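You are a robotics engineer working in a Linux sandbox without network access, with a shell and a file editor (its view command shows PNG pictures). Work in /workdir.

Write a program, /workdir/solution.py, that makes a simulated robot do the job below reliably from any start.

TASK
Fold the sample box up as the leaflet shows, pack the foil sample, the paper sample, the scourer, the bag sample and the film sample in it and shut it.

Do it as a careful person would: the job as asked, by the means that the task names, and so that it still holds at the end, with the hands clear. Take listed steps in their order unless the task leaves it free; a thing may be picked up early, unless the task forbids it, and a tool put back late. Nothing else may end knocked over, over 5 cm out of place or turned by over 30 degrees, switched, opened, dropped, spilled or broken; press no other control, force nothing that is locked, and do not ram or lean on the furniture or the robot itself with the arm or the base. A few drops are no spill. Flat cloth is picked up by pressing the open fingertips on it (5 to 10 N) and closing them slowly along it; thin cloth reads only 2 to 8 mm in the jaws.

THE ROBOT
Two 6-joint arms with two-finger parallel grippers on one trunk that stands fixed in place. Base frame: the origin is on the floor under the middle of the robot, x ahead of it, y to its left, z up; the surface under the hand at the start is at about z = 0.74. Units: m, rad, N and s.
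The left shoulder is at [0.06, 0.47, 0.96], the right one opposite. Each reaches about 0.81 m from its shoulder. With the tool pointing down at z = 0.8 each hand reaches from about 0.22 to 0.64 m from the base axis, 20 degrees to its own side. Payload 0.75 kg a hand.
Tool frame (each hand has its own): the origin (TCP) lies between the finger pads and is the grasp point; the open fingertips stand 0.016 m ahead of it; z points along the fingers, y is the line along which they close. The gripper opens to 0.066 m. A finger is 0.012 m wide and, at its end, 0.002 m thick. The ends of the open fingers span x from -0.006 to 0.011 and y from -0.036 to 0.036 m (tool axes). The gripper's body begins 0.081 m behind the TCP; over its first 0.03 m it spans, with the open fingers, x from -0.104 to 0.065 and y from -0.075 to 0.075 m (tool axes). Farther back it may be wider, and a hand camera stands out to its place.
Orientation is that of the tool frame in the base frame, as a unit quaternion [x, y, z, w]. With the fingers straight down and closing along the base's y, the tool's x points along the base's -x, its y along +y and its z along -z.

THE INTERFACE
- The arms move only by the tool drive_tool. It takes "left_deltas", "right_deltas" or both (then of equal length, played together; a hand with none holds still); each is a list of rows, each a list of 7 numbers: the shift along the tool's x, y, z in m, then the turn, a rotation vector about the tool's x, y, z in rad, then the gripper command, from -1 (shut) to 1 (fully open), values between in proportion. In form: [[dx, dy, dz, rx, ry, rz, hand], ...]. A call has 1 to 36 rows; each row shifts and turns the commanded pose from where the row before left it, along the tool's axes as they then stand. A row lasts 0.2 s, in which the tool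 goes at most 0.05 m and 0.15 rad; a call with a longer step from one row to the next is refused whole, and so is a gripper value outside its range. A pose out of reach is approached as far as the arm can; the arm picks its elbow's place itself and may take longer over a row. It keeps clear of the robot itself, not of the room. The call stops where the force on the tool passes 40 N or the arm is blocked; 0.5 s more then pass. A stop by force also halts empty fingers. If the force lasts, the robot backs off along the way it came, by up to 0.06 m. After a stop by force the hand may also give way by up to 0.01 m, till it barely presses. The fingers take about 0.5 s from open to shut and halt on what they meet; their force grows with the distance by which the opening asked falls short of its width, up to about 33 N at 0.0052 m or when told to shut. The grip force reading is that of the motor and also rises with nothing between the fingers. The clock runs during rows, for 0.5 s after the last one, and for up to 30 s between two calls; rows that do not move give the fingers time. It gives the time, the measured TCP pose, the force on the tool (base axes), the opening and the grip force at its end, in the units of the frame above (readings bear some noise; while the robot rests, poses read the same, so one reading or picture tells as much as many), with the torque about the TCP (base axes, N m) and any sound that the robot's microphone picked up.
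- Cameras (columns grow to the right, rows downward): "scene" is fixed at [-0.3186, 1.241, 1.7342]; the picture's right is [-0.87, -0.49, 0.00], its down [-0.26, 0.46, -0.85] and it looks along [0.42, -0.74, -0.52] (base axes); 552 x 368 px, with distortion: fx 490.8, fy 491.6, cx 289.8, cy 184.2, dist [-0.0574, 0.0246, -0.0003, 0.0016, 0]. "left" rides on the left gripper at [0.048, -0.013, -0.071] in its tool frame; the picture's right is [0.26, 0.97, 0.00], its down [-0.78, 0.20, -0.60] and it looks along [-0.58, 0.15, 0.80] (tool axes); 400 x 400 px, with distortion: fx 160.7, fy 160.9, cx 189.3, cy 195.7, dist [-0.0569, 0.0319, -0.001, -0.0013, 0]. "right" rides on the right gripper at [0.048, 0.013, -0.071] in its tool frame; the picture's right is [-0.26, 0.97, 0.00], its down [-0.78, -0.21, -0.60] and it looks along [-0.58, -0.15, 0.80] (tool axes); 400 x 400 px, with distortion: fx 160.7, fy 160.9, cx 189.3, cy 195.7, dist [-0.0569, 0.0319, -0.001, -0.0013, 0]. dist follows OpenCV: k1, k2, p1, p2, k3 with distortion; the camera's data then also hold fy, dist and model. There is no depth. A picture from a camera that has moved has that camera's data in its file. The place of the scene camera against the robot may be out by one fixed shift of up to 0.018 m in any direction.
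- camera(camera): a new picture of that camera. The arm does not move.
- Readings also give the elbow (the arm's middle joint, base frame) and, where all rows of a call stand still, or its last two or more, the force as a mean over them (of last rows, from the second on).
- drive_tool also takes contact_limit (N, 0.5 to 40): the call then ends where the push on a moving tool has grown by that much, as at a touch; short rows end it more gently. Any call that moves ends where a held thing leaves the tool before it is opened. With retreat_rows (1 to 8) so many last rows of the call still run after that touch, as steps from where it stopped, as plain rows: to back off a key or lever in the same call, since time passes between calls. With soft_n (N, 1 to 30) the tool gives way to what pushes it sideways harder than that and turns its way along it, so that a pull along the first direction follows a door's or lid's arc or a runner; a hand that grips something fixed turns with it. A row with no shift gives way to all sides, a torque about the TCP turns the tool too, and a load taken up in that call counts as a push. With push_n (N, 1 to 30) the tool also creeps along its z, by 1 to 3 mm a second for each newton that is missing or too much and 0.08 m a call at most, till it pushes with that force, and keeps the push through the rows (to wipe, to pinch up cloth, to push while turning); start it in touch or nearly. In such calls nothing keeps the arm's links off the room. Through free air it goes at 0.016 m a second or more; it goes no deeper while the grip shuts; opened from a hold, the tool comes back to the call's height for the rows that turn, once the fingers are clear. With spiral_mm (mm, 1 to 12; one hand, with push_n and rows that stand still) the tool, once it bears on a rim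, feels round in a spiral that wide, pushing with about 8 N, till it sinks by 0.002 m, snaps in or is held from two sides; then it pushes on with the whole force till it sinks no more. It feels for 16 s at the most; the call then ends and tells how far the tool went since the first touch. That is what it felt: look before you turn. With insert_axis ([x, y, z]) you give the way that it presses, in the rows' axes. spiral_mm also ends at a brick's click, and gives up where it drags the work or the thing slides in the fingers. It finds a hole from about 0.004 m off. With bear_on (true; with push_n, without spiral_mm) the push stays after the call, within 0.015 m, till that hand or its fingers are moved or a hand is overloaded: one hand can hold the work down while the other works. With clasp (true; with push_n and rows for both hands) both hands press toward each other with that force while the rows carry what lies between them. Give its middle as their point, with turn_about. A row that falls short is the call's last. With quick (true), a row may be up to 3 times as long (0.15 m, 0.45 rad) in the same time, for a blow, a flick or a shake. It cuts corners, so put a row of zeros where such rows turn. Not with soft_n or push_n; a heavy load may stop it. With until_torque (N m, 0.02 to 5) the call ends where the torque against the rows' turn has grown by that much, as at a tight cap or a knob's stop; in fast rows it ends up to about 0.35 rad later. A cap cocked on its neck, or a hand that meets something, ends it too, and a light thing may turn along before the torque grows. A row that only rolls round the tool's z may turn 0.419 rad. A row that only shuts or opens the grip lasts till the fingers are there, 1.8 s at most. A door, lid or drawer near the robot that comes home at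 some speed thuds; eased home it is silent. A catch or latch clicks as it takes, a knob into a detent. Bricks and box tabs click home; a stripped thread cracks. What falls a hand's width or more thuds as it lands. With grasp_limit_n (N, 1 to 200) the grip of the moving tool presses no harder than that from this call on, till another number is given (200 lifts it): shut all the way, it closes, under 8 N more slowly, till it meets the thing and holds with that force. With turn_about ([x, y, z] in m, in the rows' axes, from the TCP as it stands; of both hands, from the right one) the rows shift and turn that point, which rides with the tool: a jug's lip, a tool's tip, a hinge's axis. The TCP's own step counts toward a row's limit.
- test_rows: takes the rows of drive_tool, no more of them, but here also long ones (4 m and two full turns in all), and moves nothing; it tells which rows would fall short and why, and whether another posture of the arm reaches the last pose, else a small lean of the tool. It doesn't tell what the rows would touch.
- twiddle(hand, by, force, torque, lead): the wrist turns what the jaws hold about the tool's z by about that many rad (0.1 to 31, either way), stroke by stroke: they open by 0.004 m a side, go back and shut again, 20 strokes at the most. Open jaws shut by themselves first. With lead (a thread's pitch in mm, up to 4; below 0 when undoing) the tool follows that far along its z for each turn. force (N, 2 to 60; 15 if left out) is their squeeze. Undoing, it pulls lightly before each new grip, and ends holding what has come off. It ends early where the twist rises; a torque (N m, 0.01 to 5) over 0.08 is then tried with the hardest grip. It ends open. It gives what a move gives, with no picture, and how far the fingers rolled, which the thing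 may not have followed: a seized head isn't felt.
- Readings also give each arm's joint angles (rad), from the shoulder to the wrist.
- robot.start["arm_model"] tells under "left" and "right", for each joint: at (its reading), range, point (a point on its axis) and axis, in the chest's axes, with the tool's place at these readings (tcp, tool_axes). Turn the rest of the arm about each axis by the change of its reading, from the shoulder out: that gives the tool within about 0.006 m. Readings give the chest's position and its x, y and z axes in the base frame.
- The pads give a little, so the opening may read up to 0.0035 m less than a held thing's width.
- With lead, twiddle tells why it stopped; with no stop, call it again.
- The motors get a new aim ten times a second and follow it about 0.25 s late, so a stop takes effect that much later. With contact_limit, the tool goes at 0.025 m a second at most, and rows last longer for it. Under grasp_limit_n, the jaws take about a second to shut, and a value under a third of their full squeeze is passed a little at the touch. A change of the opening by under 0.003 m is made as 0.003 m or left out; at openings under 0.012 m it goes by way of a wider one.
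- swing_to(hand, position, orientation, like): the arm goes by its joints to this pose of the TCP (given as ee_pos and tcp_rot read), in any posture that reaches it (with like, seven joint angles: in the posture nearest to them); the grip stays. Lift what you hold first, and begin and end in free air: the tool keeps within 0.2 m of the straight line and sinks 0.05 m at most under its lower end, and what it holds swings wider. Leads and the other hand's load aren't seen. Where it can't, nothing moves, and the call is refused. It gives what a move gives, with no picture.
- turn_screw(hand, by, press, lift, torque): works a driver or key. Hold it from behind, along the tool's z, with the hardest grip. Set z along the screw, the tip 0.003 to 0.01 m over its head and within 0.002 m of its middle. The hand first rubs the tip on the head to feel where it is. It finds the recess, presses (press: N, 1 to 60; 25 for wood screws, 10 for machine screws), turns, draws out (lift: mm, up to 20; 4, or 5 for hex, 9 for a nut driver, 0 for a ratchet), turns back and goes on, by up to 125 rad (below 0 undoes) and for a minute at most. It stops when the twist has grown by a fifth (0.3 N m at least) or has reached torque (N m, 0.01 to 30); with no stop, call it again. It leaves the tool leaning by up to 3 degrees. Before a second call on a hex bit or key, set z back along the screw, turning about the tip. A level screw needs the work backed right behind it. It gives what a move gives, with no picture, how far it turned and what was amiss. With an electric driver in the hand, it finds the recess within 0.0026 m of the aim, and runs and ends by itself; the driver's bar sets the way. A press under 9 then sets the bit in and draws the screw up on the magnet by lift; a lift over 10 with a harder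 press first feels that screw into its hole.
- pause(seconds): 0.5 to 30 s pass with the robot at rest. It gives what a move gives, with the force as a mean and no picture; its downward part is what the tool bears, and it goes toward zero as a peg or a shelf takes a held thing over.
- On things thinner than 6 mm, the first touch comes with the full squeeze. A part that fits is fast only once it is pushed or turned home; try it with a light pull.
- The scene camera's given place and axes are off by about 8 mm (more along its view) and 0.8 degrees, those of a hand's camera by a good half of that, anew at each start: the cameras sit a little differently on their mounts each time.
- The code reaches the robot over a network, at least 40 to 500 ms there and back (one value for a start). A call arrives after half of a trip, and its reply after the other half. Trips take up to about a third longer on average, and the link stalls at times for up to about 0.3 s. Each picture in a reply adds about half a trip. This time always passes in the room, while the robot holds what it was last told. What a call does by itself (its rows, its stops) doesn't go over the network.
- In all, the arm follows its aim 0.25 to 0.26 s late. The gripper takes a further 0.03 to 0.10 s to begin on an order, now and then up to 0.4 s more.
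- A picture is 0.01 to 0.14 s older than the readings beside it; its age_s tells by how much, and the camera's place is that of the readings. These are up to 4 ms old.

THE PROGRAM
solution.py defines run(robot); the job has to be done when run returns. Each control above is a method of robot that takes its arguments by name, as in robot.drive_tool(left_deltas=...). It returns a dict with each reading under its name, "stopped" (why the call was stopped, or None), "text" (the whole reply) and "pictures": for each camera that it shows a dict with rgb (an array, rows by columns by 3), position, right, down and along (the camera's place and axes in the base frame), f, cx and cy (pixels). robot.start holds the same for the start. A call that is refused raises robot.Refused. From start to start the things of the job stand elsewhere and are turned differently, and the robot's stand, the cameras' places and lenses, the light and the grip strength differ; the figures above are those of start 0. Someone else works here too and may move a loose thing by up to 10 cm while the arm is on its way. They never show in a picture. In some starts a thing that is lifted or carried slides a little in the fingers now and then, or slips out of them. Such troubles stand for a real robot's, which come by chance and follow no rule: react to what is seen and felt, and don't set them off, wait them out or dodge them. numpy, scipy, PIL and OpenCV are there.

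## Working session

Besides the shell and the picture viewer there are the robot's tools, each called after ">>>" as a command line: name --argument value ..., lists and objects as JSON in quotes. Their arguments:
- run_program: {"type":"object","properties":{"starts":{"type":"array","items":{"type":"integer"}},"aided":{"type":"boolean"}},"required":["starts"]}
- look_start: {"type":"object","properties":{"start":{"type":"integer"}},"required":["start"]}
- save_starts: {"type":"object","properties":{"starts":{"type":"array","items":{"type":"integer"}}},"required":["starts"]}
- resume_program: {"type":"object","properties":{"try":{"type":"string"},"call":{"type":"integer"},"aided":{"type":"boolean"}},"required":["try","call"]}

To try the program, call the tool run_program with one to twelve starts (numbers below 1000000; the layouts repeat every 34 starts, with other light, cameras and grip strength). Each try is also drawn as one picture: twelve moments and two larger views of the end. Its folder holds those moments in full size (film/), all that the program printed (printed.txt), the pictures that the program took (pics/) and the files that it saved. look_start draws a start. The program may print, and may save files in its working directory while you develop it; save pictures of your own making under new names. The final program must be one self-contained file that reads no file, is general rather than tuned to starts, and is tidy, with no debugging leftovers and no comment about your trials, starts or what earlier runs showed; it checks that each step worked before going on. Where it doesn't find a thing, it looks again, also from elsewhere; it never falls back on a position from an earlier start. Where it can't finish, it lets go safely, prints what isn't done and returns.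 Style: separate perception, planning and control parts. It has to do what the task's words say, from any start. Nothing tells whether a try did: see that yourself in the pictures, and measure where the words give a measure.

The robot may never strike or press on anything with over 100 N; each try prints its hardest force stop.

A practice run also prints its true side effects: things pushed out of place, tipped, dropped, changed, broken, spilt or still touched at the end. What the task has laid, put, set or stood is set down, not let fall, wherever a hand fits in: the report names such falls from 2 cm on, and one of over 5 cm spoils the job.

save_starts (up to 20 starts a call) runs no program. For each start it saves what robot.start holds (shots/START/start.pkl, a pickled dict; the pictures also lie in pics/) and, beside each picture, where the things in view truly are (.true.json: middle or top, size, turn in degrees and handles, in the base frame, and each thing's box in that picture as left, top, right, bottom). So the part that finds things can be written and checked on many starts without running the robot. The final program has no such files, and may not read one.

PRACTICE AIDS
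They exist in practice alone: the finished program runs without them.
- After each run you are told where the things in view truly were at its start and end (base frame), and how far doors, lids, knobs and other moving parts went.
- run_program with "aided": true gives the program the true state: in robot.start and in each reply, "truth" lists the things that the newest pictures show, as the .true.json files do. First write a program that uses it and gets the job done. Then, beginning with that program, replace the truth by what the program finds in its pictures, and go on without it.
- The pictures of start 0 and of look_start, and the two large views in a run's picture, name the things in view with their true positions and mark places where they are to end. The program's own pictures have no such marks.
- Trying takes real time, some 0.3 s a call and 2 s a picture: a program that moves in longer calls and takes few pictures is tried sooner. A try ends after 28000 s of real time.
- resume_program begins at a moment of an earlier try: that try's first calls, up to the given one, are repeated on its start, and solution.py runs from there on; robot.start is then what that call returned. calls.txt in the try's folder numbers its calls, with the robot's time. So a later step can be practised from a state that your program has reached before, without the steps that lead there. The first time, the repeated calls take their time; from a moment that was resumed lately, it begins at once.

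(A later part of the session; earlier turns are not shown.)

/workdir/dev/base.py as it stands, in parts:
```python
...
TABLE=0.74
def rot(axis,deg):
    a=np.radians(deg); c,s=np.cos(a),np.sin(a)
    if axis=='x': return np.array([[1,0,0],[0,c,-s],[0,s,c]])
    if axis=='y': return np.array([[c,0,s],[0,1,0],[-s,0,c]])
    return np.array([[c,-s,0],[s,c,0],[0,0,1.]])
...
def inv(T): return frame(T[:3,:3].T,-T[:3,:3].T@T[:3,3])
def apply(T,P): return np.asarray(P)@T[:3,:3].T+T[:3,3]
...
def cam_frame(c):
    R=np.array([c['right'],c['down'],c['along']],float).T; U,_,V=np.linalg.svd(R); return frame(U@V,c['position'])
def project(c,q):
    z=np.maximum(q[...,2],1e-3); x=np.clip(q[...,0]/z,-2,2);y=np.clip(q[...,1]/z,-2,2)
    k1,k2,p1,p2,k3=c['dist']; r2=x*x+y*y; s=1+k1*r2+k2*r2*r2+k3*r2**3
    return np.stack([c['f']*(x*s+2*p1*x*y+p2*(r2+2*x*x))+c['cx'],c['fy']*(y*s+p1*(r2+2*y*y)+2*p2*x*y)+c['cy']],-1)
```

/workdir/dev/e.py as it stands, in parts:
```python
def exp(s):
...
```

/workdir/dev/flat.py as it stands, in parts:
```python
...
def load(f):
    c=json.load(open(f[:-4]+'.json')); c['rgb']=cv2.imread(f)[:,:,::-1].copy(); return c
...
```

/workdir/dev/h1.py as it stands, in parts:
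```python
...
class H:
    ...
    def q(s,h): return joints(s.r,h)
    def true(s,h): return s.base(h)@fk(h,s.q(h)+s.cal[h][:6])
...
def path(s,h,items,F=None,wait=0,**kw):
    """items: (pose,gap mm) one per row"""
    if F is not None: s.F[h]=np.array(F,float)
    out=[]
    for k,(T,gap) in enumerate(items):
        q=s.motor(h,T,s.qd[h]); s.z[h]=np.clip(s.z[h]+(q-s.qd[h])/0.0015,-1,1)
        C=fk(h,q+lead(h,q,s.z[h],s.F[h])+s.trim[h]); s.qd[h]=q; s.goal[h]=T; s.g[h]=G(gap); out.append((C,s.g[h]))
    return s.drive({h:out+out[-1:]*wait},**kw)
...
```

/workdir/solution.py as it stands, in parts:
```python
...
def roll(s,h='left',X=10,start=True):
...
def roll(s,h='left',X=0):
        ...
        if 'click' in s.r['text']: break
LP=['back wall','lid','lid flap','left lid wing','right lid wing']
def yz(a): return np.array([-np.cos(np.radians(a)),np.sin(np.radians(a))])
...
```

View /workdir/tmp/a.png

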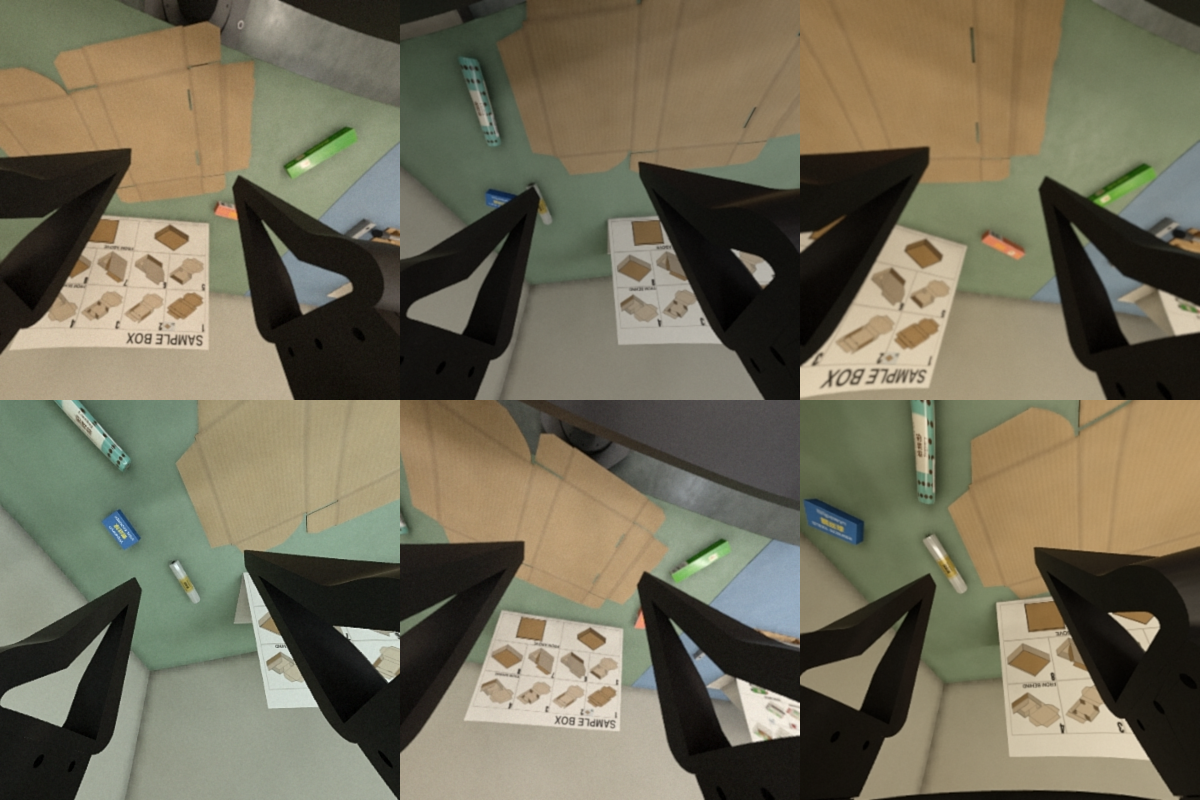

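```bash
cd /workdir; cat > tmp/col.py <<'E'
import sys; sys.path.insert(0,'dev')
from flat import *
W=300; hist={k:np.zeros((W,W)) for k in ('all',)}; rows=[]; pts={}
for st in range(34):
    for cam in ('scene','left','right'):
        c=load(f'shots/{st}/pics/000_{cam}.png'); f=np.log(cv2.GaussianBlur(c['rgb'].astype(np.float32),(0,0),0.8)+6)
        u,v,l=f[...,0]-f[...,1],f[...,2]-f[...,1],f[...,1]
        X,Y=np.meshgrid(np.arange(.25,.6,.01),np.arange(-.55,.45,.01)); q=apply(inv(cam_frame(c)),np.stack([X,Y,0*X+TABLE],-1).reshape(-1,3)); uv=np.round(project(c,q)).astype(int)
        ok=(q[:,2]>.05)&(uv>=0).all(1)&(uv<u.shape[::-1]).all(1); i,j=uv[ok,1],uv[ok,0]; U,V,L=u[i,j],v[i,j],l[i,j]
        t=(U<-.08)&(V<-.05)&(L>4.2); k=(U>.05)&(V<-.25)&(L>4.2)
        T=np.array([np.median(a[t]) for a in (U,V,L)]); K=np.array([np.median(a[k]) for a in (U,V,L)])
        rows.append(np.r_[cam=='scene',T,K-T,np.percentile(np.abs(U[t]-T[0]),75),np.percentile(np.abs(V[t]-T[1]),75),np.percentile(np.abs(U[k]-K[0]),75),t.sum(),k.sum()])
        for th in json.load(open(f'shots/{st}/pics/000_{cam}.true.json'))['things']:
            if 'box' in th['name'] or cam!='scene': continue
            R=rot('z',th['yaw']); P=np.array(th['centre'])+np.array([[a*th['size'][0],b*th['size'][1],th['size'][2]*.45] for a in np.linspace(-.35,.35,12) for b in (-.15,0,.15)])@R.T
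            p=np.round(project(c,apply(inv(cam_frame(c)),P))).astype(int); p=np.clip(p,0,np.array(u.shape[::-1])-1)
            pts.setdefault(th['name'],[]).append(np.c_[u[p[:,1],p[:,0]],v[p[:,1],p[:,0]],l[p[:,1],p[:,0]]]-T)
rows=np.array(rows)
for k in (1,0):
    r=rows[rows[:,0]==k][:,1:]; print(np.nanmin(r,0)); print(np.nanmedian(r,0)); print(np.nanmax(r,0))
E
python3 tmp/col.py 2>/dev/null; cat shots/0/pics/000_left.true.json | head -c 900
```

```text
{"time_s": 0.0, "things": [{"name": "sample box", "centre": [0.411, 0.006, 0.741], "size": [0.218, 0.178, 0.003], "yaw": -156.0, "tilt": 0, "foot_top_z": [0.74, 0.743], "box": [96, 68, 202, 185]}, {"name": "foil sample", "centre": [0.556, 0.268, 0.751], "size": [0.14, 0.034, 0.022], "yaw": 87.0, "tilt": 0, "foot_top_z": [0.74, 0.762], "box": [214, 201, 237, 220]}, {"name": "sample box inside", "top": [0.411, 0.005, 0.743], "size": [0.191, 0.141], "yaw": -156.0}, {"name": "paper sample", "centre": [0.346, 0.368, 0.751], "size": [0.14, 0.034, 0.022], "yaw": -34.0, "tilt": 0, "foot_top_z": [0.74, 0.762], "box": [282, 126, 358, 179]}, {"name": "scourer", "centre": [0.46, -0.527, 0.751], "size": [0.07, 0.042, 0.022], "yaw": -113.0, "tilt": 0, "foot_top_z": [0.74, 0.762]}, {"name": "bag sample", "centre": [0.34, -0.399, 0.753], "size": [0.135, 0.026, 0.026], "yaw": 0.0, "tilt": 75, "foot_top_z
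```

```bash
cd /workdir; sed -i "s/if 'box' in th\['name'\] or cam!='scene': continue/if 'box' in th['name'] or cam!='scene' or 'centre' not in th or 'size' not in th: continue/" tmp/col.py; python3 tmp/col.py 2>&1 | tail -12;  python3 -c "
import json
for t in json.load(open('/workdir/shots/0/pics/000_scene.true.json'))['things'][4:12]: print(t)" | cut -c1-330
```

```text
    r = func(a, **kwargs)
    result = _quantile(arr,
                       quantiles=q,
    ...<2 lines>...
                       out=out,
                       weights=wgt)
    slices_having_nans = np.isnan(arr[-1, ...])
                                  ~~~^^^^^^^^^
IndexError: index -1 is out of bounds for axis 0 with size 0
{'name': 'scourer', 'centre': [0.46, -0.527, 0.751], 'size': [0.07, 0.042, 0.022], 'yaw': -113.0, 'tilt': 0, 'foot_top_z': [0.74, 0.762], 'box': [330, 129, 347, 142]}
{'name': 'bag sample', 'centre': [0.34, -0.399, 0.753], 'size': [0.135, 0.026, 0.026], 'yaw': 0.0, 'tilt': 75, 'foot_top_z': [0.737, 0.769], 'box': [336, 147, 368, 160]}
{'name': 'film sample', 'centre': [0.501, -0.401, 0.753], 'size': [0.135, 0.026, 0.026], 'yaw': -14.0, 'tilt': 90, 'foot_top_z': [0.74, 0.766], 'box': [323, 146, 331, 152]}
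{'name': 'sample box front wall', 'centre': [0.363, 0.113, 0.741], 'moves': 'turns', 'axis': [0.91, 0.41, 0.0], 'pivot': [0.374, 0.088, 0.741], 'now': -0.0, 'shut_open': [90.0, 0.0], 'box': [251, 215, 307, 227]}
{'name': 'sample box wall top', 'centre': [0.35, 0.141, 0.741], 'moves': 'turns', 'axis': [0.91, 0.41, 0.0], 'pivot': [0.352, 0.138, 0.741], 'now': -0.0, 'shut_open': [90.0, 0.0], 'box': [252, 224, 307, 228]}
{'name': 'sample box inner wall', 'centre': [0.338, 0.169, 0.741], 'handles': [[0.33, 0.186, 0.741]], 'moves': 'turns', 'axis': [0.91, 0.41, 0.0], 'pivot': [0.349, 0.144, 0.741], 'now': -0.0, 'shut_open': [90.0, 0.0], 'box': [250, 225, 308, 239]}
{'name': 'sample box right front ear', 'centre': [0.239, 0.056, 0.741], 'handles': [[0.234, 0.078, 0.741]], 'moves': 'turns', 'axis': [0.91, 0.41, 0.0], 'pivot': [0.25, 0.029, 0.741], 'now': -0.0, 'shut_open': [90.0, 0.0], 'box': [325, 216, 332, 225]}
{'name': 'sample box right side', 'centre': [0.286, -0.049, 0.741], 'moves': 'turns', 'axis': [-0.41, 0.91, 0.0], 'pivot': [0.311, -0.038, 0.741], 'now': 0.0, 'shut_open': [90.0, 0.0], 'box': [323, 189, 334, 217]}
```

```bash
cd /workdir; sed -i "s/        T=np.array(\[np.median/        if t.sum()<20 or k.sum()<20: print('few',st,cam,t.sum(),k.sum()); continue\n        T=np.array([np.median/" tmp/col.py; cat >> tmp/col.py <<'E'
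S=500; im=np.full((S,S,3),255,np.uint8); cols={'foil sample':(0,100,255),'paper sample':(0,200,0),'scourer':(255,0,0),'bag sample':(200,200,0),'film sample':(200,0,200)}
px=lambda u,v:(int(S/2+u*200),int(S/2-v*200))
for a in np.arange(-1,1.1,.5): cv2.line(im,px(a,-2),px(a,2),(220,220,220)); cv2.line(im,px(-2,a),px(2,a),(220,220,220))
for n,L in pts.items():
    for p in np.vstack(L): cv2.circle(im,px(*p[:2]),1,cols[n],-1)
for r in rows: cv2.circle(im,px(*r[4:6]),2,(0,0,0),-1)
cv2.imwrite('tmp/a.png',im)
E
python3 tmp/col.py 2>&1 | tail -12
```

```text
few 16 left 0 1481
[ -0.227  -0.602   4.535   0.254  -0.156  -0.079   0.006   0.017   0.004  28.    468.   ]
[  -0.106   -0.218    4.861    0.278   -0.098    0.058    0.013    0.028    0.011 1205.5   1228.5  ]
[  -0.086   -0.14     5.092    0.455    0.213    0.202    0.346    1.037    0.02  1784.    1741.   ]
[ -0.367  -0.791   4.626   0.247  -0.147  -0.123   0.003   0.008   0.005  23.    267.   ]
[  -0.104   -0.211    4.894    0.27    -0.091    0.063    0.012    0.022    0.009  643.    1092.   ]
[  -0.084   -0.13     5.163    0.557    0.405    0.262    0.322    0.796    0.015 1123.    1419.   ]
```

View /workdir/tmp/a.png

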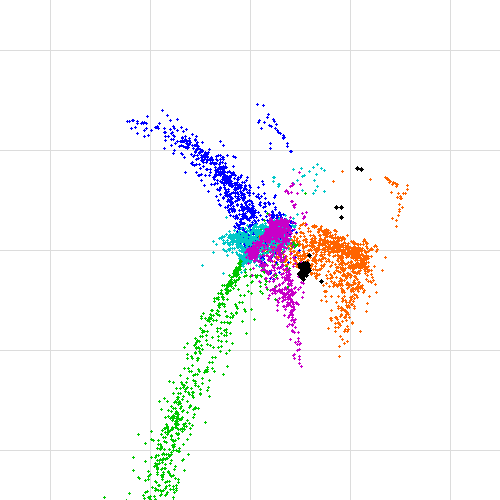

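```bash
mkdir -p /workdir/src; cd /workdir; cat > src/a_geometry.py <<'E'
"""Folds the sample box, packs the five samples into it and shuts it.

Lengths are in millimetres, forces in newtons and angles in degrees, except joint angles (radians).
Poses are 4 x 4 matrices in the base frame. The box frame stands on the table under the middle of the
box's floor, with y toward the front wall, x away from the robot and z up.

Parts: geometry, models (arm, box, samples), perception, planning, control, and the job itself.
"""
import itertools
import re
from collections import namedtuple

import cv2
import numpy as np
from scipy.ndimage import map_coordinates
from scipy.spatial.transform import Rotation


class Trouble(Exception):
    """A step did not work out."""


# ======================================================================================================
# Geometry
# ======================================================================================================

TABLE = 740.0
UP = np.array([0.0, 0.0, 1.0])
DOWN = np.diag([-1.0, 1.0, -1.0])


def sin(degrees):
    return np.sin(np.radians(degrees))


def cos(degrees):
    return np.cos(np.radians(degrees))


def polar(degrees):
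    return np.array([cos(degrees), sin(degrees)])


def bearing(vector):
    return np.degrees(np.arctan2(vector[1], vector[0]))


def wrap(degrees, period=360):
    return (degrees + period / 2) % period - period / 2


def turned(vector):
    """Rotation matrix of a rotation vector (radians)."""
    return cv2.Rodrigues(np.asarray(vector, float))[0]


def turn_of(rotation):
    """Rotation vector (radians) of a rotation matrix."""
    return Rotation.from_matrix(rotation).as_rotvec()


def rot(axis, degrees):
    return turned(np.radians(degrees) * np.eye(3)["xyz".index(axis)])


def frame(rotation=None, origin=(0, 0, 0)):
    pose = np.eye(4)
    pose[:3, 3] = origin
    if rotation is not None:
        pose[:3, :3] = rotation
    return pose


def shift(x=0.0, y=0.0, z=0.0):
    return frame(None, (x, y, z))


def on_table(x, y, yaw, height=0.0):
    return frame(rot("z", yaw), (x, y, TABLE + height))


def inverse(pose):
    return frame(pose[:3, :3].T, -pose[:3, :3].T @ pose[:3, 3])


def apply(pose, points):
    return np.asarray(points) @ pose[:3, :3].T + pose[:3, 3]


def between(first, last, part):
    turn = turn_of(first[:3, :3].T @ last[:3, :3])
    return frame(first[:3, :3] @ turned(part * turn), (1 - part) * first[:3, 3] + part * last[:3, 3])


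def distance(first, last):
    return np.linalg.norm((last - first)[:3, 3])


def step_count(first, last, step, turn):
    """Steps of at most `step` mm and `turn` radians that lead from one pose to another."""
    angle = np.linalg.norm(turn_of(first[:3, :3].T @ last[:3, :3]))
    return int(max(1, np.ceil(distance(first, last) / step), np.ceil(angle / turn)))


def robust_fit(residuals, guess, prior, spread, scale, rounds=2):
    """Gauss-Newton fit with outliers damped beyond `scale` and a normal prior on the values.

    Returns the values and their standard deviations.
    """
    values, spread = np.array(guess, float), np.asarray(spread, float)
    for _ in range(rounds):
        errors = residuals(values)
        slopes = np.stack([(residuals(values + nudge) - errors) * 1e3 for nudge in np.diag(spread) * 1e-3], 1)
        weights = 1 / (scale ** 2 + errors ** 2) / 4
        normal = slopes.T @ (slopes * weights[:, None]) + np.eye(len(values))
        values -= spread * np.linalg.solve(normal, slopes.T @ (weights * errors) + (values - prior) / spread)
    return values, spread * np.sqrt(np.diag(np.linalg.inv(normal)))


E
cat > src/b_models.py <<'E'
# ======================================================================================================
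# Models
# ======================================================================================================

HANDS = ("left", "right")


class Linkage:
    """Kinematics of one arm, with the errors by which the true arm differs from its readings.

    `errors` holds six joint offsets, the turn and shift of the camera on its mount, and the turn and
    shift of the shoulder.
    """
    UPPER, FORE, HAND = np.array([59.55, 0.0, 300.0]), 300.0, 199.8
    LIMITS = np.array([[-3.054, -1.815, 0.035, -3.054, -1.833, -3.054], [3.054, 1.222, 3.106, 3.054, 2.199, 3.054]])
    ERROR_SPREAD = np.repeat([0.07, 0.01, 5.0, 0.02, 8.0], [6, 3, 3, 3, 3])
    STIFFNESS = np.array([200, 245, 245, 60, 85, 15.0])

    def __init__(self, hand):
        self.sign = -1 if hand == "left" else 1
        self.shoulder = np.array([60.0, -470.0 * self.sign, 960.0])
        self.errors = np.zeros(18)
        self.mount = np.eye(4)

    def chain(self, q):
        """Tool pose as read at these joint angles, and a point on and the direction of each joint's axis."""
        s = self.sign
        swivel = turned([0, 0, s * q[0]])
        elbow = self.shoulder + swivel @ turned([0, q[1], 0]) @ self.UPPER
        forearm = swivel @ turned([0, q[1] + q[2], 0])
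        wrist = elbow + self.FORE * forearm[:, 2]
        rolled = forearm @ turned([0, 0, s * q[3]])
        tool = rolled @ turned([0, q[4], 0]) @ turned([0, 0, s * q[5]])
        points = np.array([self.shoulder, self.shoulder, elbow, wrist, wrist, wrist])
        axes = np.array([s * UP, swivel[:, 1], swivel[:, 1], s * forearm[:, 2], rolled[:, 1], s * tool[:, 2]])
        return frame(tool, wrist + self.HAND * tool[:, 2]), points, axes

    def read_pose(self, q):
        return self.chain(q)[0]

    def jacobian(self, q):
        tool, points, axes = self.chain(q)
        return np.cross(axes, tool[:3, 3] - points).T

    def stand(self, errors):
        return frame(turned(errors[12:15]), self.shoulder + errors[15:]) @ shift(*-self.shoulder)

    def true_pose(self, q, errors=None):
        errors = self.errors if errors is None else errors
        return self.stand(errors) @ self.read_pose(q + errors[:6])

    def camera_pose(self, q, errors=None):
        errors = self.errors if errors is None else errors
        return self.true_pose(q, errors) @ self.mount @ frame(turned(errors[6:9]), errors[9:12])

    def stretch(self, pose):
        """Distance of the wrist from the shoulder."""
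        return np.linalg.norm(pose[:3, 3] - self.HAND * pose[:3, 2] - self.shoulder - self.errors[15:])

    def joints_for(self, pose, near=None):
        """Joint readings at which the tool truly has this pose, or None where there are none."""
        s, pose = self.sign, inverse(self.stand(self.errors)) @ pose
        wrist = pose[:3, 3] - self.HAND * pose[:3, 2] - self.shoulder
        upper, kink = np.linalg.norm(self.UPPER), np.arctan2(self.UPPER[0], self.UPPER[2])
        cosine = (wrist @ wrist - upper ** 2 - self.FORE ** 2) / (2 * upper * self.FORE)
        if abs(cosine) > 0.99:
            return None
        bend, swivel = np.arccos(cosine), np.arctan2(wrist[1], wrist[0])
        pitch = np.arctan2(np.hypot(*wrist[:2]), wrist[2]) - np.arctan2(self.FORE * np.sin(bend), upper + self.FORE * cosine)
        m = (turned([0, 0, swivel]) @ turned([0, pitch + bend, 0])).T @ pose[:3, :3]
        postures = [np.array([s * swivel, pitch - kink, bend + kink, s * np.arctan2(k * m[1, 2], k * m[0, 2]),
                              k * np.arccos(np.clip(m[2, 2], -1, 1)), s * np.arctan2(k * m[2, 1], -k * m[2, 0])])
                    - self.errors[:6] for k in (1, -1)]
        q = postures[0] if near is None else min(postures, key=lambda q: np.abs(q - near).max())
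        return q if self.room(q) > 0.01 else None

    def room(self, q):
        """Least distance of a joint from its limit."""
        return min((q - self.LIMITS[0]).min(), (self.LIMITS[1] - q).min())

    def lead(self, q, sense, force):
        """Angles by which the aim has to lead the soft joints to overcome weight and friction and to push."""
        tool, points, axes = self.chain(q)
        masses = [((points[1] + points[2]) / 2, 0.8, 2), ((points[2] + points[3]) / 2, 0.9, 3),
                  (points[3] + 70 * tool[:3, 2], 0.8, 6)]
        weight = np.zeros(6)
        for centre, mass, carriers in masses:
            weight[:carriers] += (np.cross(centre - points, -9.8e-3 * mass * UP) * axes).sum(1)[:carriers]
        push = self.jacobian(q).T @ force / 1000
        sag = np.array([0, -5.5 - 2.4 * weight[1], -4.7, -20 * weight[3], -1.2 - 12 * weight[4], 0])
        friction = np.array([2.8, 7.5 + 1.6 * abs(weight[1] - push[1]), 7.5, 2.8, 4.4, 2.8])
        return (sag + sense * friction * (0.6 if force.any() else 1)) / 1000 + push / self.STIFFNESS


class Shape:
    """A solid made of convex pieces, given by points along their edges and the edges' directions."""

    def __init__(self, pieces, spacing):
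        rows = []
        for number, (part, outline, low, high) in enumerate(pieces):
            rims = [np.c_[outline, np.full(len(outline), z)] for z in (low, high)]
            edges = [*zip(*rims)] + [edge for rim in rims for edge in zip(rim, np.roll(rim, -1, 0))]
            for first, last in edges:
                length = np.linalg.norm(last - first)
                count = int(np.ceil(length / spacing))
                rows += [np.r_[first + (last - first) * k / count, (last - first) / length, number, part, k > 0]
                         for k in range(count)]
        rows = np.array(rows)
        self.points, self.directions = rows[:, :3], rows[:, 3:6]
        self.pieces = [np.flatnonzero(rows[:, 6] == number) for number in range(len(pieces))]
        self.parts, self.plain = rows[:, 7].astype(int), rows[:, 8] > 0

    def placed(self, frames, chosen=slice(None), along=0.0):
        """The edge points, moved `along` their edges, with each part in its frame."""
        frames = frames[self.parts[chosen]]
        points = self.points[chosen] + along * self.directions[chosen]
        return np.einsum("nij,nj->ni", frames[:, :3, :3], points) + frames[:, :3, 3]


def rectangle(x0, x1, y0, y1):
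    return np.array([(x0, y0), (x1, y0), (x1, y1), (x0, y1)], float)


Panel = namedtuple("Panel", "parent outward hinge outline")
CARD = 3.0
ENDS = {"far": 1, "near": -1}


def blank_panels():
    """The flat blank: each panel's parent, the direction it points in, its hinge's distance and its outline."""
    panels = {
        "floor": Panel(None, 0, 0, rectangle(-109, 109, -89, 89)),
        "front wall": Panel("floor", 90, 89, rectangle(-107, 107, 89, 144.3)),
        "wall top": Panel("front wall", 90, 144.3, rectangle(-106.8, 106.8, 144.3, 151)),
        "inner wall": Panel("wall top", 90, 151, np.array([(-106.5, 151), (106.5, 151), (104, 203.8), (-104, 203.8)])),
        "back wall": Panel("floor", -90, 89, rectangle(-107, 107, -144, -89)),
        "lid": Panel("back wall", -90, 144, rectangle(-104.4, 104.4, -312, -144)),
        "flap": Panel("lid", -90, 312, np.array([(-101, -312), (101, -312), (88, -361), (-88, -361)])),
    }
    ear = np.array([(109, 85.6), (164.4, 85.6), (162, 127), (152.7, 146.3), (109, 146)])
    wing = np.array([(104.4, -149.7), (120.2, -156), (132.7, -168.6), (144.5, -187.1), (152, -203.1),
                     (152, -288.4), (104.4, -308)])
    for end, sign in ENDS.items():
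        panels[f"{end} side"] = Panel("floor", 90 - 90 * sign, 109, rectangle(109 * sign, 164.4 * sign, -85.6, 85.6))
        panels[f"{end} front ear"] = Panel(f"{end} side", 90, 85.6, ear * [sign, 1])
        panels[f"{end} back ear"] = Panel(f"{end} side", -90, 85.6, ear * [sign, -1])
        panels[f"{end} wing"] = Panel("lid", 90 - 90 * sign, 104.4, wing * [sign, 1])
    return panels


PANELS = blank_panels()
TABS = [np.array([(43, 203.8), (75, 203.8), (72, 206.9), (46, 206.9)]) * [sign, 1] for sign in (1, -1)]


def panel_width(name):
    """How far a panel extends from its hinge."""
    panel = PANELS[name]
    return (panel.outline @ polar(panel.outward)).max() - panel.hinge


class Box:
    """The box's place on the table and the angle of each of its creases."""
    shape = Shape([(k, panel.outline, 0, CARD) for k, panel in enumerate(PANELS.values())]
                  + [(list(PANELS).index("inner wall"), tab, 0, CARD) for tab in TABS], 6)

    def __init__(self, place, angles=None):
        self.place = np.array(place, float)
        self.angles = {**dict.fromkeys(PANELS, 0.0), **(angles or {})}

    @property
    def pose(self):
        return on_table(*self.place)

    def changed(self, place=None, angles=None):
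        return Box(self.place if place is None else place, {**self.angles, **(angles or {})})

    def frames(self):
        """For each panel, the transform from the flat blank to the base frame."""
        frames = {None: self.pose}
        for name, panel in PANELS.items():
            out = np.r_[polar(panel.outward), 0]
            pivot = panel.hinge * out + CARD / 2 * UP
            fold = turned(np.radians(self.angles[name]) * np.array([out[1], -out[0], 0]))
            frames[name] = frames[panel.parent] @ frame(fold, pivot - fold @ pivot)
        return np.array([frames[name] for name in PANELS])


E
python3 - <<'E'
import pickle
r=pickle.load(open('/workdir/shots/3/start.pkl','rb'))
for k in ('left_ee_pos','left_tcp_rot','left_joint angles','left_finger_gap'): print(k,r[k])
print(r['pictures']['left']['position'].tolist(),r['pictures']['left']['right'].tolist())
E
sed -n '/^def exp/,$p' runs/005_start8/solution.py | head -30; ls runs/005_start8; grep -n "def run" -A25 runs/005_start8/solution.py | head -40
```

```text
left_ee_pos [0.353, 0.0237, 1.0225]
left_tcp_rot [0.001, 1.0, 0.007, -0.004]
left_joint angles [0.99, 0.761, 0.0, 0.52, 0.0, 1.878, 0.986]
left_finger_gap 0.066
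[0.3054, 0.0111, 1.0937] [-0.2542, 0.9671, 0.0148]
def expm(w): return cv2.Rodrigues(np.asarray(w,float))[0]
def logm(R): return Rot.from_matrix(R).as_rotvec()
def frame(R=None,p=(0,0,0)):
    T=np.eye(4); T[:3,3]=p
    if R is not None: T[:3,:3]=R
    return T
def inv(T): return frame(T[:3,:3].T,-T[:3,:3].T@T[:3,3])
def apply(T,P): return np.asarray(P)@T[:3,:3].T+T[:3,3]
DOWN=np.diag([-1.,1,-1])
SIGN={'left':-1,'right':1}
SHOULDER={'left':np.array([0.06,0.47,0.96]),'right':np.array([0.06,-0.47,0.96])}
UPPER=np.array([0.05955,0,0.3]); FORE=0.3; HAND=0.1998
LIM=np.array([[-3.054,3.054],[-1.815,1.2217],[0.035,3.106],[-3.054,3.054],[-1.8326,2.199],[-3.054,3.054]])
def _ry(a): c,s=np.cos(a),np.sin(a); return np.array([[c,0,s],[0,1,0],[-s,0,c]])
def _rz(a): c,s=np.cos(a),np.sin(a); return np.array([[c,-s,0],[s,c,0],[0,0,1.]])
def chain(h,q):
    s=SIGN[h]; R1=_rz(s*q[0]); p0=SHOULDER[h]
    p1=p0+R1@_ry(q[1])@UPPER; R3=R1@_ry(q[1]+q[2]); p2=p1+FORE*R3[:,2]
    R4=R3@_rz(s*q[3]); R=R4@_ry(q[4])@_rz(s*q[5])
    axes=np.array([s*R1[:,2],R1[:,1],R1[:,1],s*R3[:,2],R4[:,1],s*R[:,2]])
    return frame(R,p2+HAND*R[:,2]),np.array([p0,p0,p1,p2,p2,p2]),axes
def fk(h,q): return chain(h,q)[0]
def jac(h,q):
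    T,P,A=chain(h,q); return np.vstack([np.cross(A,T[:3,3]-P).T,A.T])
def ik(h,T,near=None):
    s=SIGN[h]; w=T[:3,3]-HAND*T[:3,2]-SHOULDER[h]; d=np.linalg.norm(w); u=np.linalg.norm(UPPER)
    if d>u+FORE-1e-4: return None
    az=np.arctan2(w[1],w[0]); off=np.arctan2(UPPER[0],UPPER[2])
    bend=np.arccos(np.clip((d*d-u*u-FORE**2)/(2*u*FORE),-1,1))
    a1=np.arctan2(np.hypot(w[0],w[1]),w[2])-np.arctan2(FORE*np.sin(bend),u+FORE*np.cos(bend))
calls.txt
film
film.png
pics
printed.txt
solution.py
64:def run(robot):
65-    r=robot.start
66-    log=[]
67-    cmd={h:pose(r,h) for h in SIGN}
68-    last=[r]
69-    b=[t for t in r['truth'] if t['name']=='sample box'][0]
70-    c=np.array(b['centre'])
71-    def go(h,T,g=1):
72-        n=nrows(cmd[h],T); rows=rows_to(cmd[h],T,g,n)
73-        for i in range(0,n,36): r=robot.drive_tool(**{h+'_deltas':rows[i:i+36]})
74-        cmd[h]=T; D=inv(T)@pose(r,h)
75-        if 'reach' in r['text'] or r['stopped']: cmd[h]=pose(r,h); print(r['text'])
76-        print('go',h,'err',(pose(r,h)-T)[:3,3]*1000,r['time'])
77-        last[0]=r; return r
78-    def cam(h):
79-        r=robot.camera(camera=h); log.append((h,last[0],r,cmd[h]))
80-    rng=np.random.default_rng(1)
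81-    park={'left':frame(DOWN,[0.3,0.35,1.05]),'right':frame(DOWN,[0.3,-0.35,1.05])}
82-    for h,o in (('left','right'),('right','left')):
83-        go(o,park[o]); k=0
84-        while k<22:
85-            p=c+[rng.uniform(-0.1,0.1),rng.uniform(-0.1,0.1)-SIGN[h]*0.05-0.04,rng.uniform(0.08,0.25)]
86-            az=np.degrees(np.arctan2(*(p-SHOULDER[h])[1::-1]))
87-            R=rot('z',az)@rot('y',-rng.uniform(-10,35))@rot('x',rng.uniform(-20,20))@rot('z',rng.uniform(-130,130))@DOWN
88-            T=frame(R,p); q=ik(h,T)
89-            if margin(q)<0.2 or q[2]<0.55 or abs(q[3])>1.2 or abs(q[5])>2.2: continue
```

```bash
cd /workdir; cat > src/c_perception.py <<'E'
# ======================================================================================================
# Perception
# ======================================================================================================

CARD_HUE = np.array([0.27, -0.095])     # log(R/G) and log(B/G) of the card, less those of the table
FINE = 3                                # silhouettes are drawn this much finer than the picture

Edges = namedtuple("Edges", "chosen pixels normals")


def camera_of(picture):
    """Pose of a picture's camera as the robot gives it."""
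    left, _, right = np.linalg.svd(np.array([picture["right"], picture["down"], picture["along"]], float).T)
    return frame(left @ right, np.array(picture["position"]) * 1000)


def sample_at(image, pixels):
    """The image's values at these pixels; nan outside it."""
    return map_coordinates(image, [pixels[..., 1], pixels[..., 0]], order=1, cval=np.nan)


class View:
    """A picture, with its colours taken relative to the table's and the pose of its camera."""

    def __init__(self, picture, camera, table_hue=None):
        self.lens = {key: picture[key] for key in ("f", "fy", "cx", "cy", "dist")}
        self.camera = camera
        logs = np.log(cv2.GaussianBlur(picture["rgb"].astype(np.float32), (0, 0), 0.7) + 6)
        self.light, hue = logs[..., 1], logs[..., ::2] - logs[..., 1:2]
        self.table_hue = self.find_table_hue(hue) if table_hue is None else table_hue
        self.hue = hue - self.table_hue.astype(np.float32)
        along, across = np.moveaxis(self.hue @ np.array([CARD_HUE, CARD_HUE[::-1] * [-1, 1]]).T, -1, 0) / (CARD_HUE @ CARD_HUE)
        known = (np.abs(across) < 0.3) & (along > -0.5) & (along < 1.7) & (self.light > 3.8)
        self.card = np.where(known, np.clip(along, 0, 1), np.nan).astype(np.float32)

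    def find_table_hue(self, hue):
        """The hue that is common on the work area together with the card's."""
        grid = np.mgrid[220:600:5, -500:450:5].reshape(2, -1).T
        pixels = self.project(np.c_[grid, np.full(len(grid), TABLE)])
        hues = np.stack([sample_at(hue[..., k], pixels) for k in (0, 1)], 1)[sample_at(self.light, pixels) > 4.1]
        counts = cv2.GaussianBlur(np.histogram2d(*hues.T, 200, [[-1, 1]] * 2)[0], (0, 0), 2)
        pairs = counts * np.roll(counts, -np.round(CARD_HUE * 100).astype(int), (0, 1))
        table = (np.array(np.unravel_index(pairs.argmax(), pairs.shape)) + 0.5) / 100 - 1
        near = hues[np.linalg.norm(hues - table, axis=1) < 0.07]
        return np.median(near, 0) if len(near) else table

    def project(self, points, camera=None):
        """Pixels of base-frame points; points behind the camera fall far outside the picture."""
        local = apply(inverse(self.camera if camera is None else camera), points)
        flat = local[..., :2] / np.maximum(local[..., 2:], 1.0)
        flat *= 2.5 / np.maximum(np.linalg.norm(flat, axis=-1, keepdims=True), 2.5)
        x, y = flat[..., 0], flat[..., 1]
        k1, k2, p1, p2, k3 = self.lens["dist"]
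        r2 = x * x + y * y
        radial = 1 + r2 * (k1 + r2 * (k2 + r2 * k3))
        return np.stack([self.lens["f"] * (x * radial + 2 * p1 * x * y + p2 * (r2 + 2 * x * x)) + self.lens["cx"],
                         self.lens["fy"] * (y * radial + p1 * (r2 + 2 * y * y) + 2 * p2 * x * y) + self.lens["cy"]], -1)

    def draw(self, shape, pixels, fine=1):
        """The silhouette of a shape whose edge points lie at these pixels."""
        mask = np.zeros(np.array(self.light.shape) * fine, np.uint8)
        corners = np.round(((pixels + 0.5) * fine - 0.5) * 16).astype(np.int32)
        for piece in shape.pieces:
            cv2.fillConvexPoly(mask, cv2.convexHull(corners[piece]), 1, shift=4)
        return mask

    def outline(self, shape, frames, camera=None):
        """The shape's edge points that lie on its silhouette, with the outward normals there."""
        pixels = self.project(shape.placed(frames), camera)
        along = self.project(shape.placed(frames, along=1.0), camera) - pixels
        normals = along[:, ::-1] * [1, -1] / (np.linalg.norm(along, axis=1, keepdims=True) + 1e-9)
        mask = self.draw(shape, pixels, FINE)

        def covered(offset):
            spots = (pixels + offset * normals + 0.5) * FINE - 0.5
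            return map_coordinates(mask, spots.T[::-1], order=0, cval=1).astype(int)

        sense = covered(-3) - covered(3)
        normals *= sense[:, None]
        chosen = np.flatnonzero(shape.plain & (sense != 0) & (covered(0.7) == 0))
        return Edges(chosen, pixels[chosen], normals[chosen])

    def misfit(self, shape, frames, edges, camera=None):
        """By how many pixels the shape's edge points miss the edges found for them."""
        pixels = self.project(shape.placed(frames, edges.chosen), camera)
        return ((pixels - edges.pixels) * edges.normals).sum(1)


def find_edges(member, outline, reach):
    """Moves an outline's points along their normals to where `member` falls from 1 to 0."""
    offsets = np.arange(-reach - 3.5, reach + 3.6, 0.5)
    profile = sample_at(member, outline.pixels[:, None] + offsets[:, None] * outline.normals[:, None])
    windows = np.lib.stride_tricks.sliding_window_view(profile, 13, axis=1)
    fall = np.nan_to_num(windows @ np.array([1, 1, 1, 1, 1, 1, 0, -1, -1, -1, -1, -1, -1]) / 6)
    offsets = offsets[6:-6]
    best = 1 + (fall * np.exp(-(offsets / reach) ** 2 / 5))[:, 1:-1].argmax(1)
    before, peak, after = (fall[np.arange(len(best)), best + k] for k in (-1, 0, 1))
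    good = (peak > 0.4) & (np.minimum(before, after) > 0.3) & (np.maximum(before, after) < peak + 0.03)
    offset = offsets[best] + np.clip((after - before) / np.maximum(2 * peak - before - after, 1e-3) / 4, -0.5, 0.5)
    return Edges(outline.chosen[good], (outline.pixels + offset[:, None] * outline.normals)[good], outline.normals[good])


def agreement(member, outline):
    """Counts the outline's points that the picture bears out and those that it contradicts."""
    inner, outer = (sample_at(member, outline.pixels + k * outline.normals) for k in (-3, 3))
    return np.array([((inner > 0.5) & (outer < 0.5)).sum(), ((inner < 0.4) | (outer > 0.6)).sum()])


def box_agreement(views, box):
    """The share of the box's visible outline that these views bear out."""
    agreed, contradicted = sum(agreement(view.card, view.outline(box.shape, box.frames())) for view in views)
    return agreed / (agreed + contradicted + 3)


def search_box(views, box, span, turn):
    """The place, within `span` and `turn` of the box's, at which its silhouette covers the card best."""
    step = span / 12
    moves = np.mgrid[-span:span + 1:step, -span:span + 1:step, 0:1].reshape(3, -1).T
    yaws = box.place[2] + np.linspace(-turn, turn, 2 * int(turn / step * 3) + 1)
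    scores = np.zeros((len(yaws), len(moves)))
    for view in views:
        votes = np.nan_to_num(2 * view.card - 1)
        for k, yaw in enumerate(yaws):
            frames = box.changed(np.r_[box.place[:2], yaw]).frames()
            outline = view.outline(box.shape, frames)
            points = box.shape.placed(frames, outline.chosen[::2])
            outward = 1.2 * step * outline.normals[::2] @ view.camera[:3, :2].T
            for side in (-1, 1):
                pixels = view.project(points + side * outward + moves[:, None])
                scores[k] -= side * np.nansum(sample_at(votes, pixels), 1)
    k, best = np.unravel_index((scores - np.linalg.norm(moves, axis=1) / 50).argmax(), scores.shape)
    return box.changed(np.r_[box.place[:2] + moves[best, :2], yaws[k]])


def match_blank(view, box):
    """Finds the flat blank's edges in a view whose camera pose is only roughly known; None if it isn't there."""
    frames, values = box.frames(), np.zeros(6)

    def camera(values):
        return view.camera @ frame(turned(values[:3]), values[3:])

    for reach in (30, 20, 14, 9, 6, 4, 3, 3):
        edges = find_edges(view.card, view.outline(box.shape, frames, camera(values)), reach)
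        if len(edges.chosen) < 25:
            return None
        values, _ = robust_fit(lambda v: view.misfit(box.shape, frames, edges, camera(v)), values, 0,
                               [0.1] * 3 + [15] * 3, max(0.5, reach / 4), 3)
    agreed, contradicted = agreement(view.card, view.outline(box.shape, frames, camera(values)))
    return edges if contradicted < 0.1 * agreed else None


def calibrate(shots, box):
    """Fits the arms' errors and the blank's place to shots of (linkage, joint readings, view, edges).

    Sets the errors, and returns the box and each shot's typical misfit in pixels.
    """
    arms = list(dict.fromkeys(shot[0] for shot in shots))

    def misfits(values):
        frames, errors = box.changed(values[:3]).frames(), dict(zip(arms, values[3:].reshape(-1, 18)))
        return [view.misfit(box.shape, frames, edges, arm.camera_pose(q, errors[arm])) for arm, q, view, edges in shots]

    values = np.concatenate([box.place] + [arm.errors for arm in arms])
    prior, spread = np.r_[box.place, np.zeros(18 * len(arms))], np.r_[200, 200, 50, np.tile(Linkage.ERROR_SPREAD, len(arms))]
    for scale in (8, 2, 0.7):
        values, _ = robust_fit(lambda v: np.concatenate(misfits(v)), values, prior, spread, scale)
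    for arm, errors in zip(arms, values[3:].reshape(-1, 18)):
        arm.errors = errors
    return box.changed(values[:3]), [np.percentile(np.abs(misfit), 75) for misfit in misfits(values)]


E
cat > dev/lib.py <<'E'
import glob,json,pickle,sys,time,os
exec(''.join(open(f).read() for f in sorted(glob.glob('/workdir/src/[a-f]_*.py'))))
np.set_printoptions(precision=2,suppress=True,linewidth=200)
def load(f):
    c=json.load(open(f[:-4]+'.json')); c['rgb']=cv2.imread(f)[:,:,::-1].copy(); return c
def truth0(st):
    T={}
    for c in ('scene','left','right'):
        for t in json.load(open(f'/workdir/shots/{st%34}/pics/000_{c}.true.json'))['things']: T[t['name']]=t
    return T
def true_place(T):
    b=T['sample box']; return np.array([b['centre'][0]*1000,b['centre'][1]*1000,wrap(b['yaw']+180)])
def mount0(h):
    s=1 if h=='left' else -1
    return camera_of(dict(right=[.2563*s,.9666,0],down=[-.7763,.2052*s,-.596],along=[-.576,.1528*s,.803],position=[.0477,-.0126*s,-.0712]))
def overlay(rgb,pts,k=2,col=(255,0,0)):
    im=cv2.resize(rgb,None,fx=k,fy=k,interpolation=cv2.INTER_CUBIC) if rgb.shape[0]<=400 and k>1 else rgb.copy()
    for p in pts: cv2.circle(im,(int((p[0]+.5)*k),int((p[1]+.5)*k)),1,col,-1)
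    return im
def sheet(ims,cols,size=None,out='/workdir/tmp/a.png'):
    ims=[cv2.resize(i,(size,size*i.shape[0]//i.shape[1]),interpolation=cv2.INTER_AREA) if size else i for i in ims]
    H=max(i.shape[0] for i in ims); W=max(i.shape[1] for i in ims); ims=[np.pad(i,((0,H-i.shape[0]),(0,W-i.shape[1]),(0,0))) for i in ims]
    ims+=[0*ims[0]]*(-len(ims)%cols); cv2.imwrite(out,np.vstack([np.hstack(ims[i:i+cols]) for i in range(0,len(ims),cols)])[:,:,::-1])
E
cat > tmp/t1.py <<'E'
exec(open('/workdir/dev/lib.py').read())
bad=0
for st in range(34):
    tp=true_place(truth0(st)); s=''
    for cam in ('scene','left','right'):
        c=load(f'shots/{st}/pics/000_{cam}.png'); v=View(c,camera_of(c)); t=time.time()
        if cam=='right': continue
        b=search_box([v],Box((400,10,0)),120,42); e=match_blank(v,b) if cam!='scene' else None
        s+=' %s %s %s'%(cam[0],np.round(b.place-tp).astype(int),'' if cam=='scene' else (len(e.chosen) if e else None))
    print(st,s,end=' |' if st%3<2 else '\n')
print(time.time()-t)
for st in (8,5):
    arms={h:Linkage(h) for h in HANDS}; box=None; shots=[]; H={h:[] for h in HANDS}; t=time.time()
    for f in sorted(glob.glob(f'runs/005_start{st}/pics/*.png')):
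        if 'scene' in f: continue
        h='left' if 'left' in f else 'right'; c=load(f); a=arms[h]; a.mount=mount0(h); q=Linkage(h).joints_for(camera_of(c)@inverse(a.mount))
        if q is None: continue
        v=View(c,a.camera_pose(q)); H[h].append(v.table_hue)
        if box is None: box=search_box([v],Box((400,10,0)),120,42)
        e=match_blank(v,box)
        if e is None: print('none',f[-13:],end=' '); continue
        shots.append((a,q,v,e))
        if len(shots)<6 or len(shots)%6==0: box,m=calibrate(shots,box)
    box,m=calibrate(shots,box); print(st,len(shots),box.place-true_place(truth0(st)),np.array(m),time.time()-t)
    for h in HANDS: print(np.degrees(arms[h].errors[:9]),arms[h].errors[9:12],np.degrees(arms[h].errors[12:15]),arms[h].errors[15:],np.percentile(H[h],[10,50,90],axis=0).T.round(3).tolist())
E
python3 tmp/t1.py
```

```text
0  s [ 19 -76   0]  l [9 4 0] 223 |1  s [-13  43   0]  l [ 7 33  0] 222 |2  s [-2  4  0]  l [ -2 -16   0] 156
3  s [  0 -33   1]  l [-10  -3  -2] 173 |4  s [5 2 0]  l [25 22  0] 262 |5  s [-30  13  -2]  l [-30 -17  -2] 124
6  s [-10   2   2]  l [20 -8  2] 171 |7  s [-13 -21  -1]  l [-23 -21  -1] 159 |8  s [ -5 -31  -1]  l [ -5 -11   6] 290
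9  s [  9 -14   2]  l [-11 -14   2] 155 |10  s [-1  8  0]  l [-21 -22   3] 166 |11  s [22 -5 -2]  l [-18  -5  -6] 135
12  s [ 29 -11   2]  l [19 -1  2] 121 |13  s [-4 -5  1]  l [ 6  5 -2] 180 |14  s [-9 32 -2]  l [ 1  2 -5] 81
15  s [-10  17  -1]  l [  0 -23  -1] 142 |16  s [-12  -7   0]  l [18 13  0] 265 |17  s [  1 -11   0]  l [11  9  4] 189
18  s [-20 -28  -1]  l [-10  12   2] 100 |19  s [ 10 -13   0]  l [ 0 37  0] 154 |20  s [15 20  0]  l [-25 -10   0] 152
21  s [ 13 -30   2]  l [-7 10 -2] 181 |22  s [  0 -18  -2]  l [-30 -28  -2] 150 |23  s [14  7  0]  l [ -6 -13   0] 259
24  s [-18  -3  -1]  l [12 17 -1] 228 |25  s [6 5 0]  l [-4  5  0] 143 |26  s [-21 -17   1]  l [-11 -17  -2] 123
27  s [-14  15  -2]  l [-4 -5  5] 134 |28  s [ 16 -46   1]  l [ 6 -6 -2] 250 |29  s [-16 -22  -2]  l [ 4 -2 -6] 166
30  s [38 25  2]  l [18 -5 -2] 159 |31  s [29 -6  0]  l [ 9 -6  0] 191 |32  s [-8 -3  2]  l [-18  17   2] 252
33  s [ 3 -1  0]  l [-27   9  -4] 171 |1.6927719116210938e-05
none 059_right.png 8 46 [2.2  7.44 0.6 ] [0.3  0.31 0.26 0.17 0.33 0.38 0.18 0.2  0.25 0.24 0.28 0.26 0.17 0.21 0.41 0.2  0.22 0.28 0.23 0.15 0.28 0.26 0.24 0.2  0.28 0.3  0.23 0.28 0.29 0.25 0.45 0.22 0.18 0.26 0.24 0.31 0.33 0.29 0.23
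 0.15 0.28 0.33 0.33 0.31 0.21 0.33] 11.238219261169434
[ 0.06 -0.28  0.08 -3.49  1.61 -4.93  0.11 -0.04  0.02] [ 5.74 -3.48 -2.71] [ 0.5   0.04 -0.03] [-0.1  -3.71 -0.54] [[-0.073, -0.069, -0.061], [-0.26, -0.256, -0.224]]
[ 2.02 -0.14 -0.68 -4.02 -2.26 -3.32  0.61  0.07 -0.07] [ 2.6  -0.4   2.08] [-0.56  0.4   0.16] [-0.82  3.69  0.1 ] [[-0.084, -0.071, -0.068], [-0.242, -0.212, -0.202]]
5 46 [5.01 7.15 0.2 ] [0.26 0.27 0.13 0.19 0.36 0.16 0.22 0.27 0.25 0.22 0.19 0.23 0.23 0.23 0.13 0.36 0.24 0.25 0.21 0.3  0.2  0.2  0.2  0.24 0.36 0.22 0.28 0.32 0.4  0.49 0.21 0.36 0.31 0.24 0.29 0.3  0.31 0.28 0.21
 0.26 0.31 0.22 0.19 0.34 0.34 0.36] 10.748530864715576
[ 0.7  -0.31  0.28 -4.38 -0.19  2.24 -0.44  0.15  0.  ] [ 3.69 -1.52  5.42] [ 0.14  0.15 -0.05] [-0.18 -0.77 -0.3 ] [[-0.141, -0.136, -0.123], [-0.221, -0.218, -0.179]]
[ 0.31  0.38 -0.27  0.88 -2.8   1.78  0.25  0.08  0.05] [ 3.79 -4.53  4.51] [ 0.21 -0.13  0.04] [-0.23  0.53  0.29] [[-0.101, -0.085, -0.082], [-0.236, -0.204, -0.196]]
```

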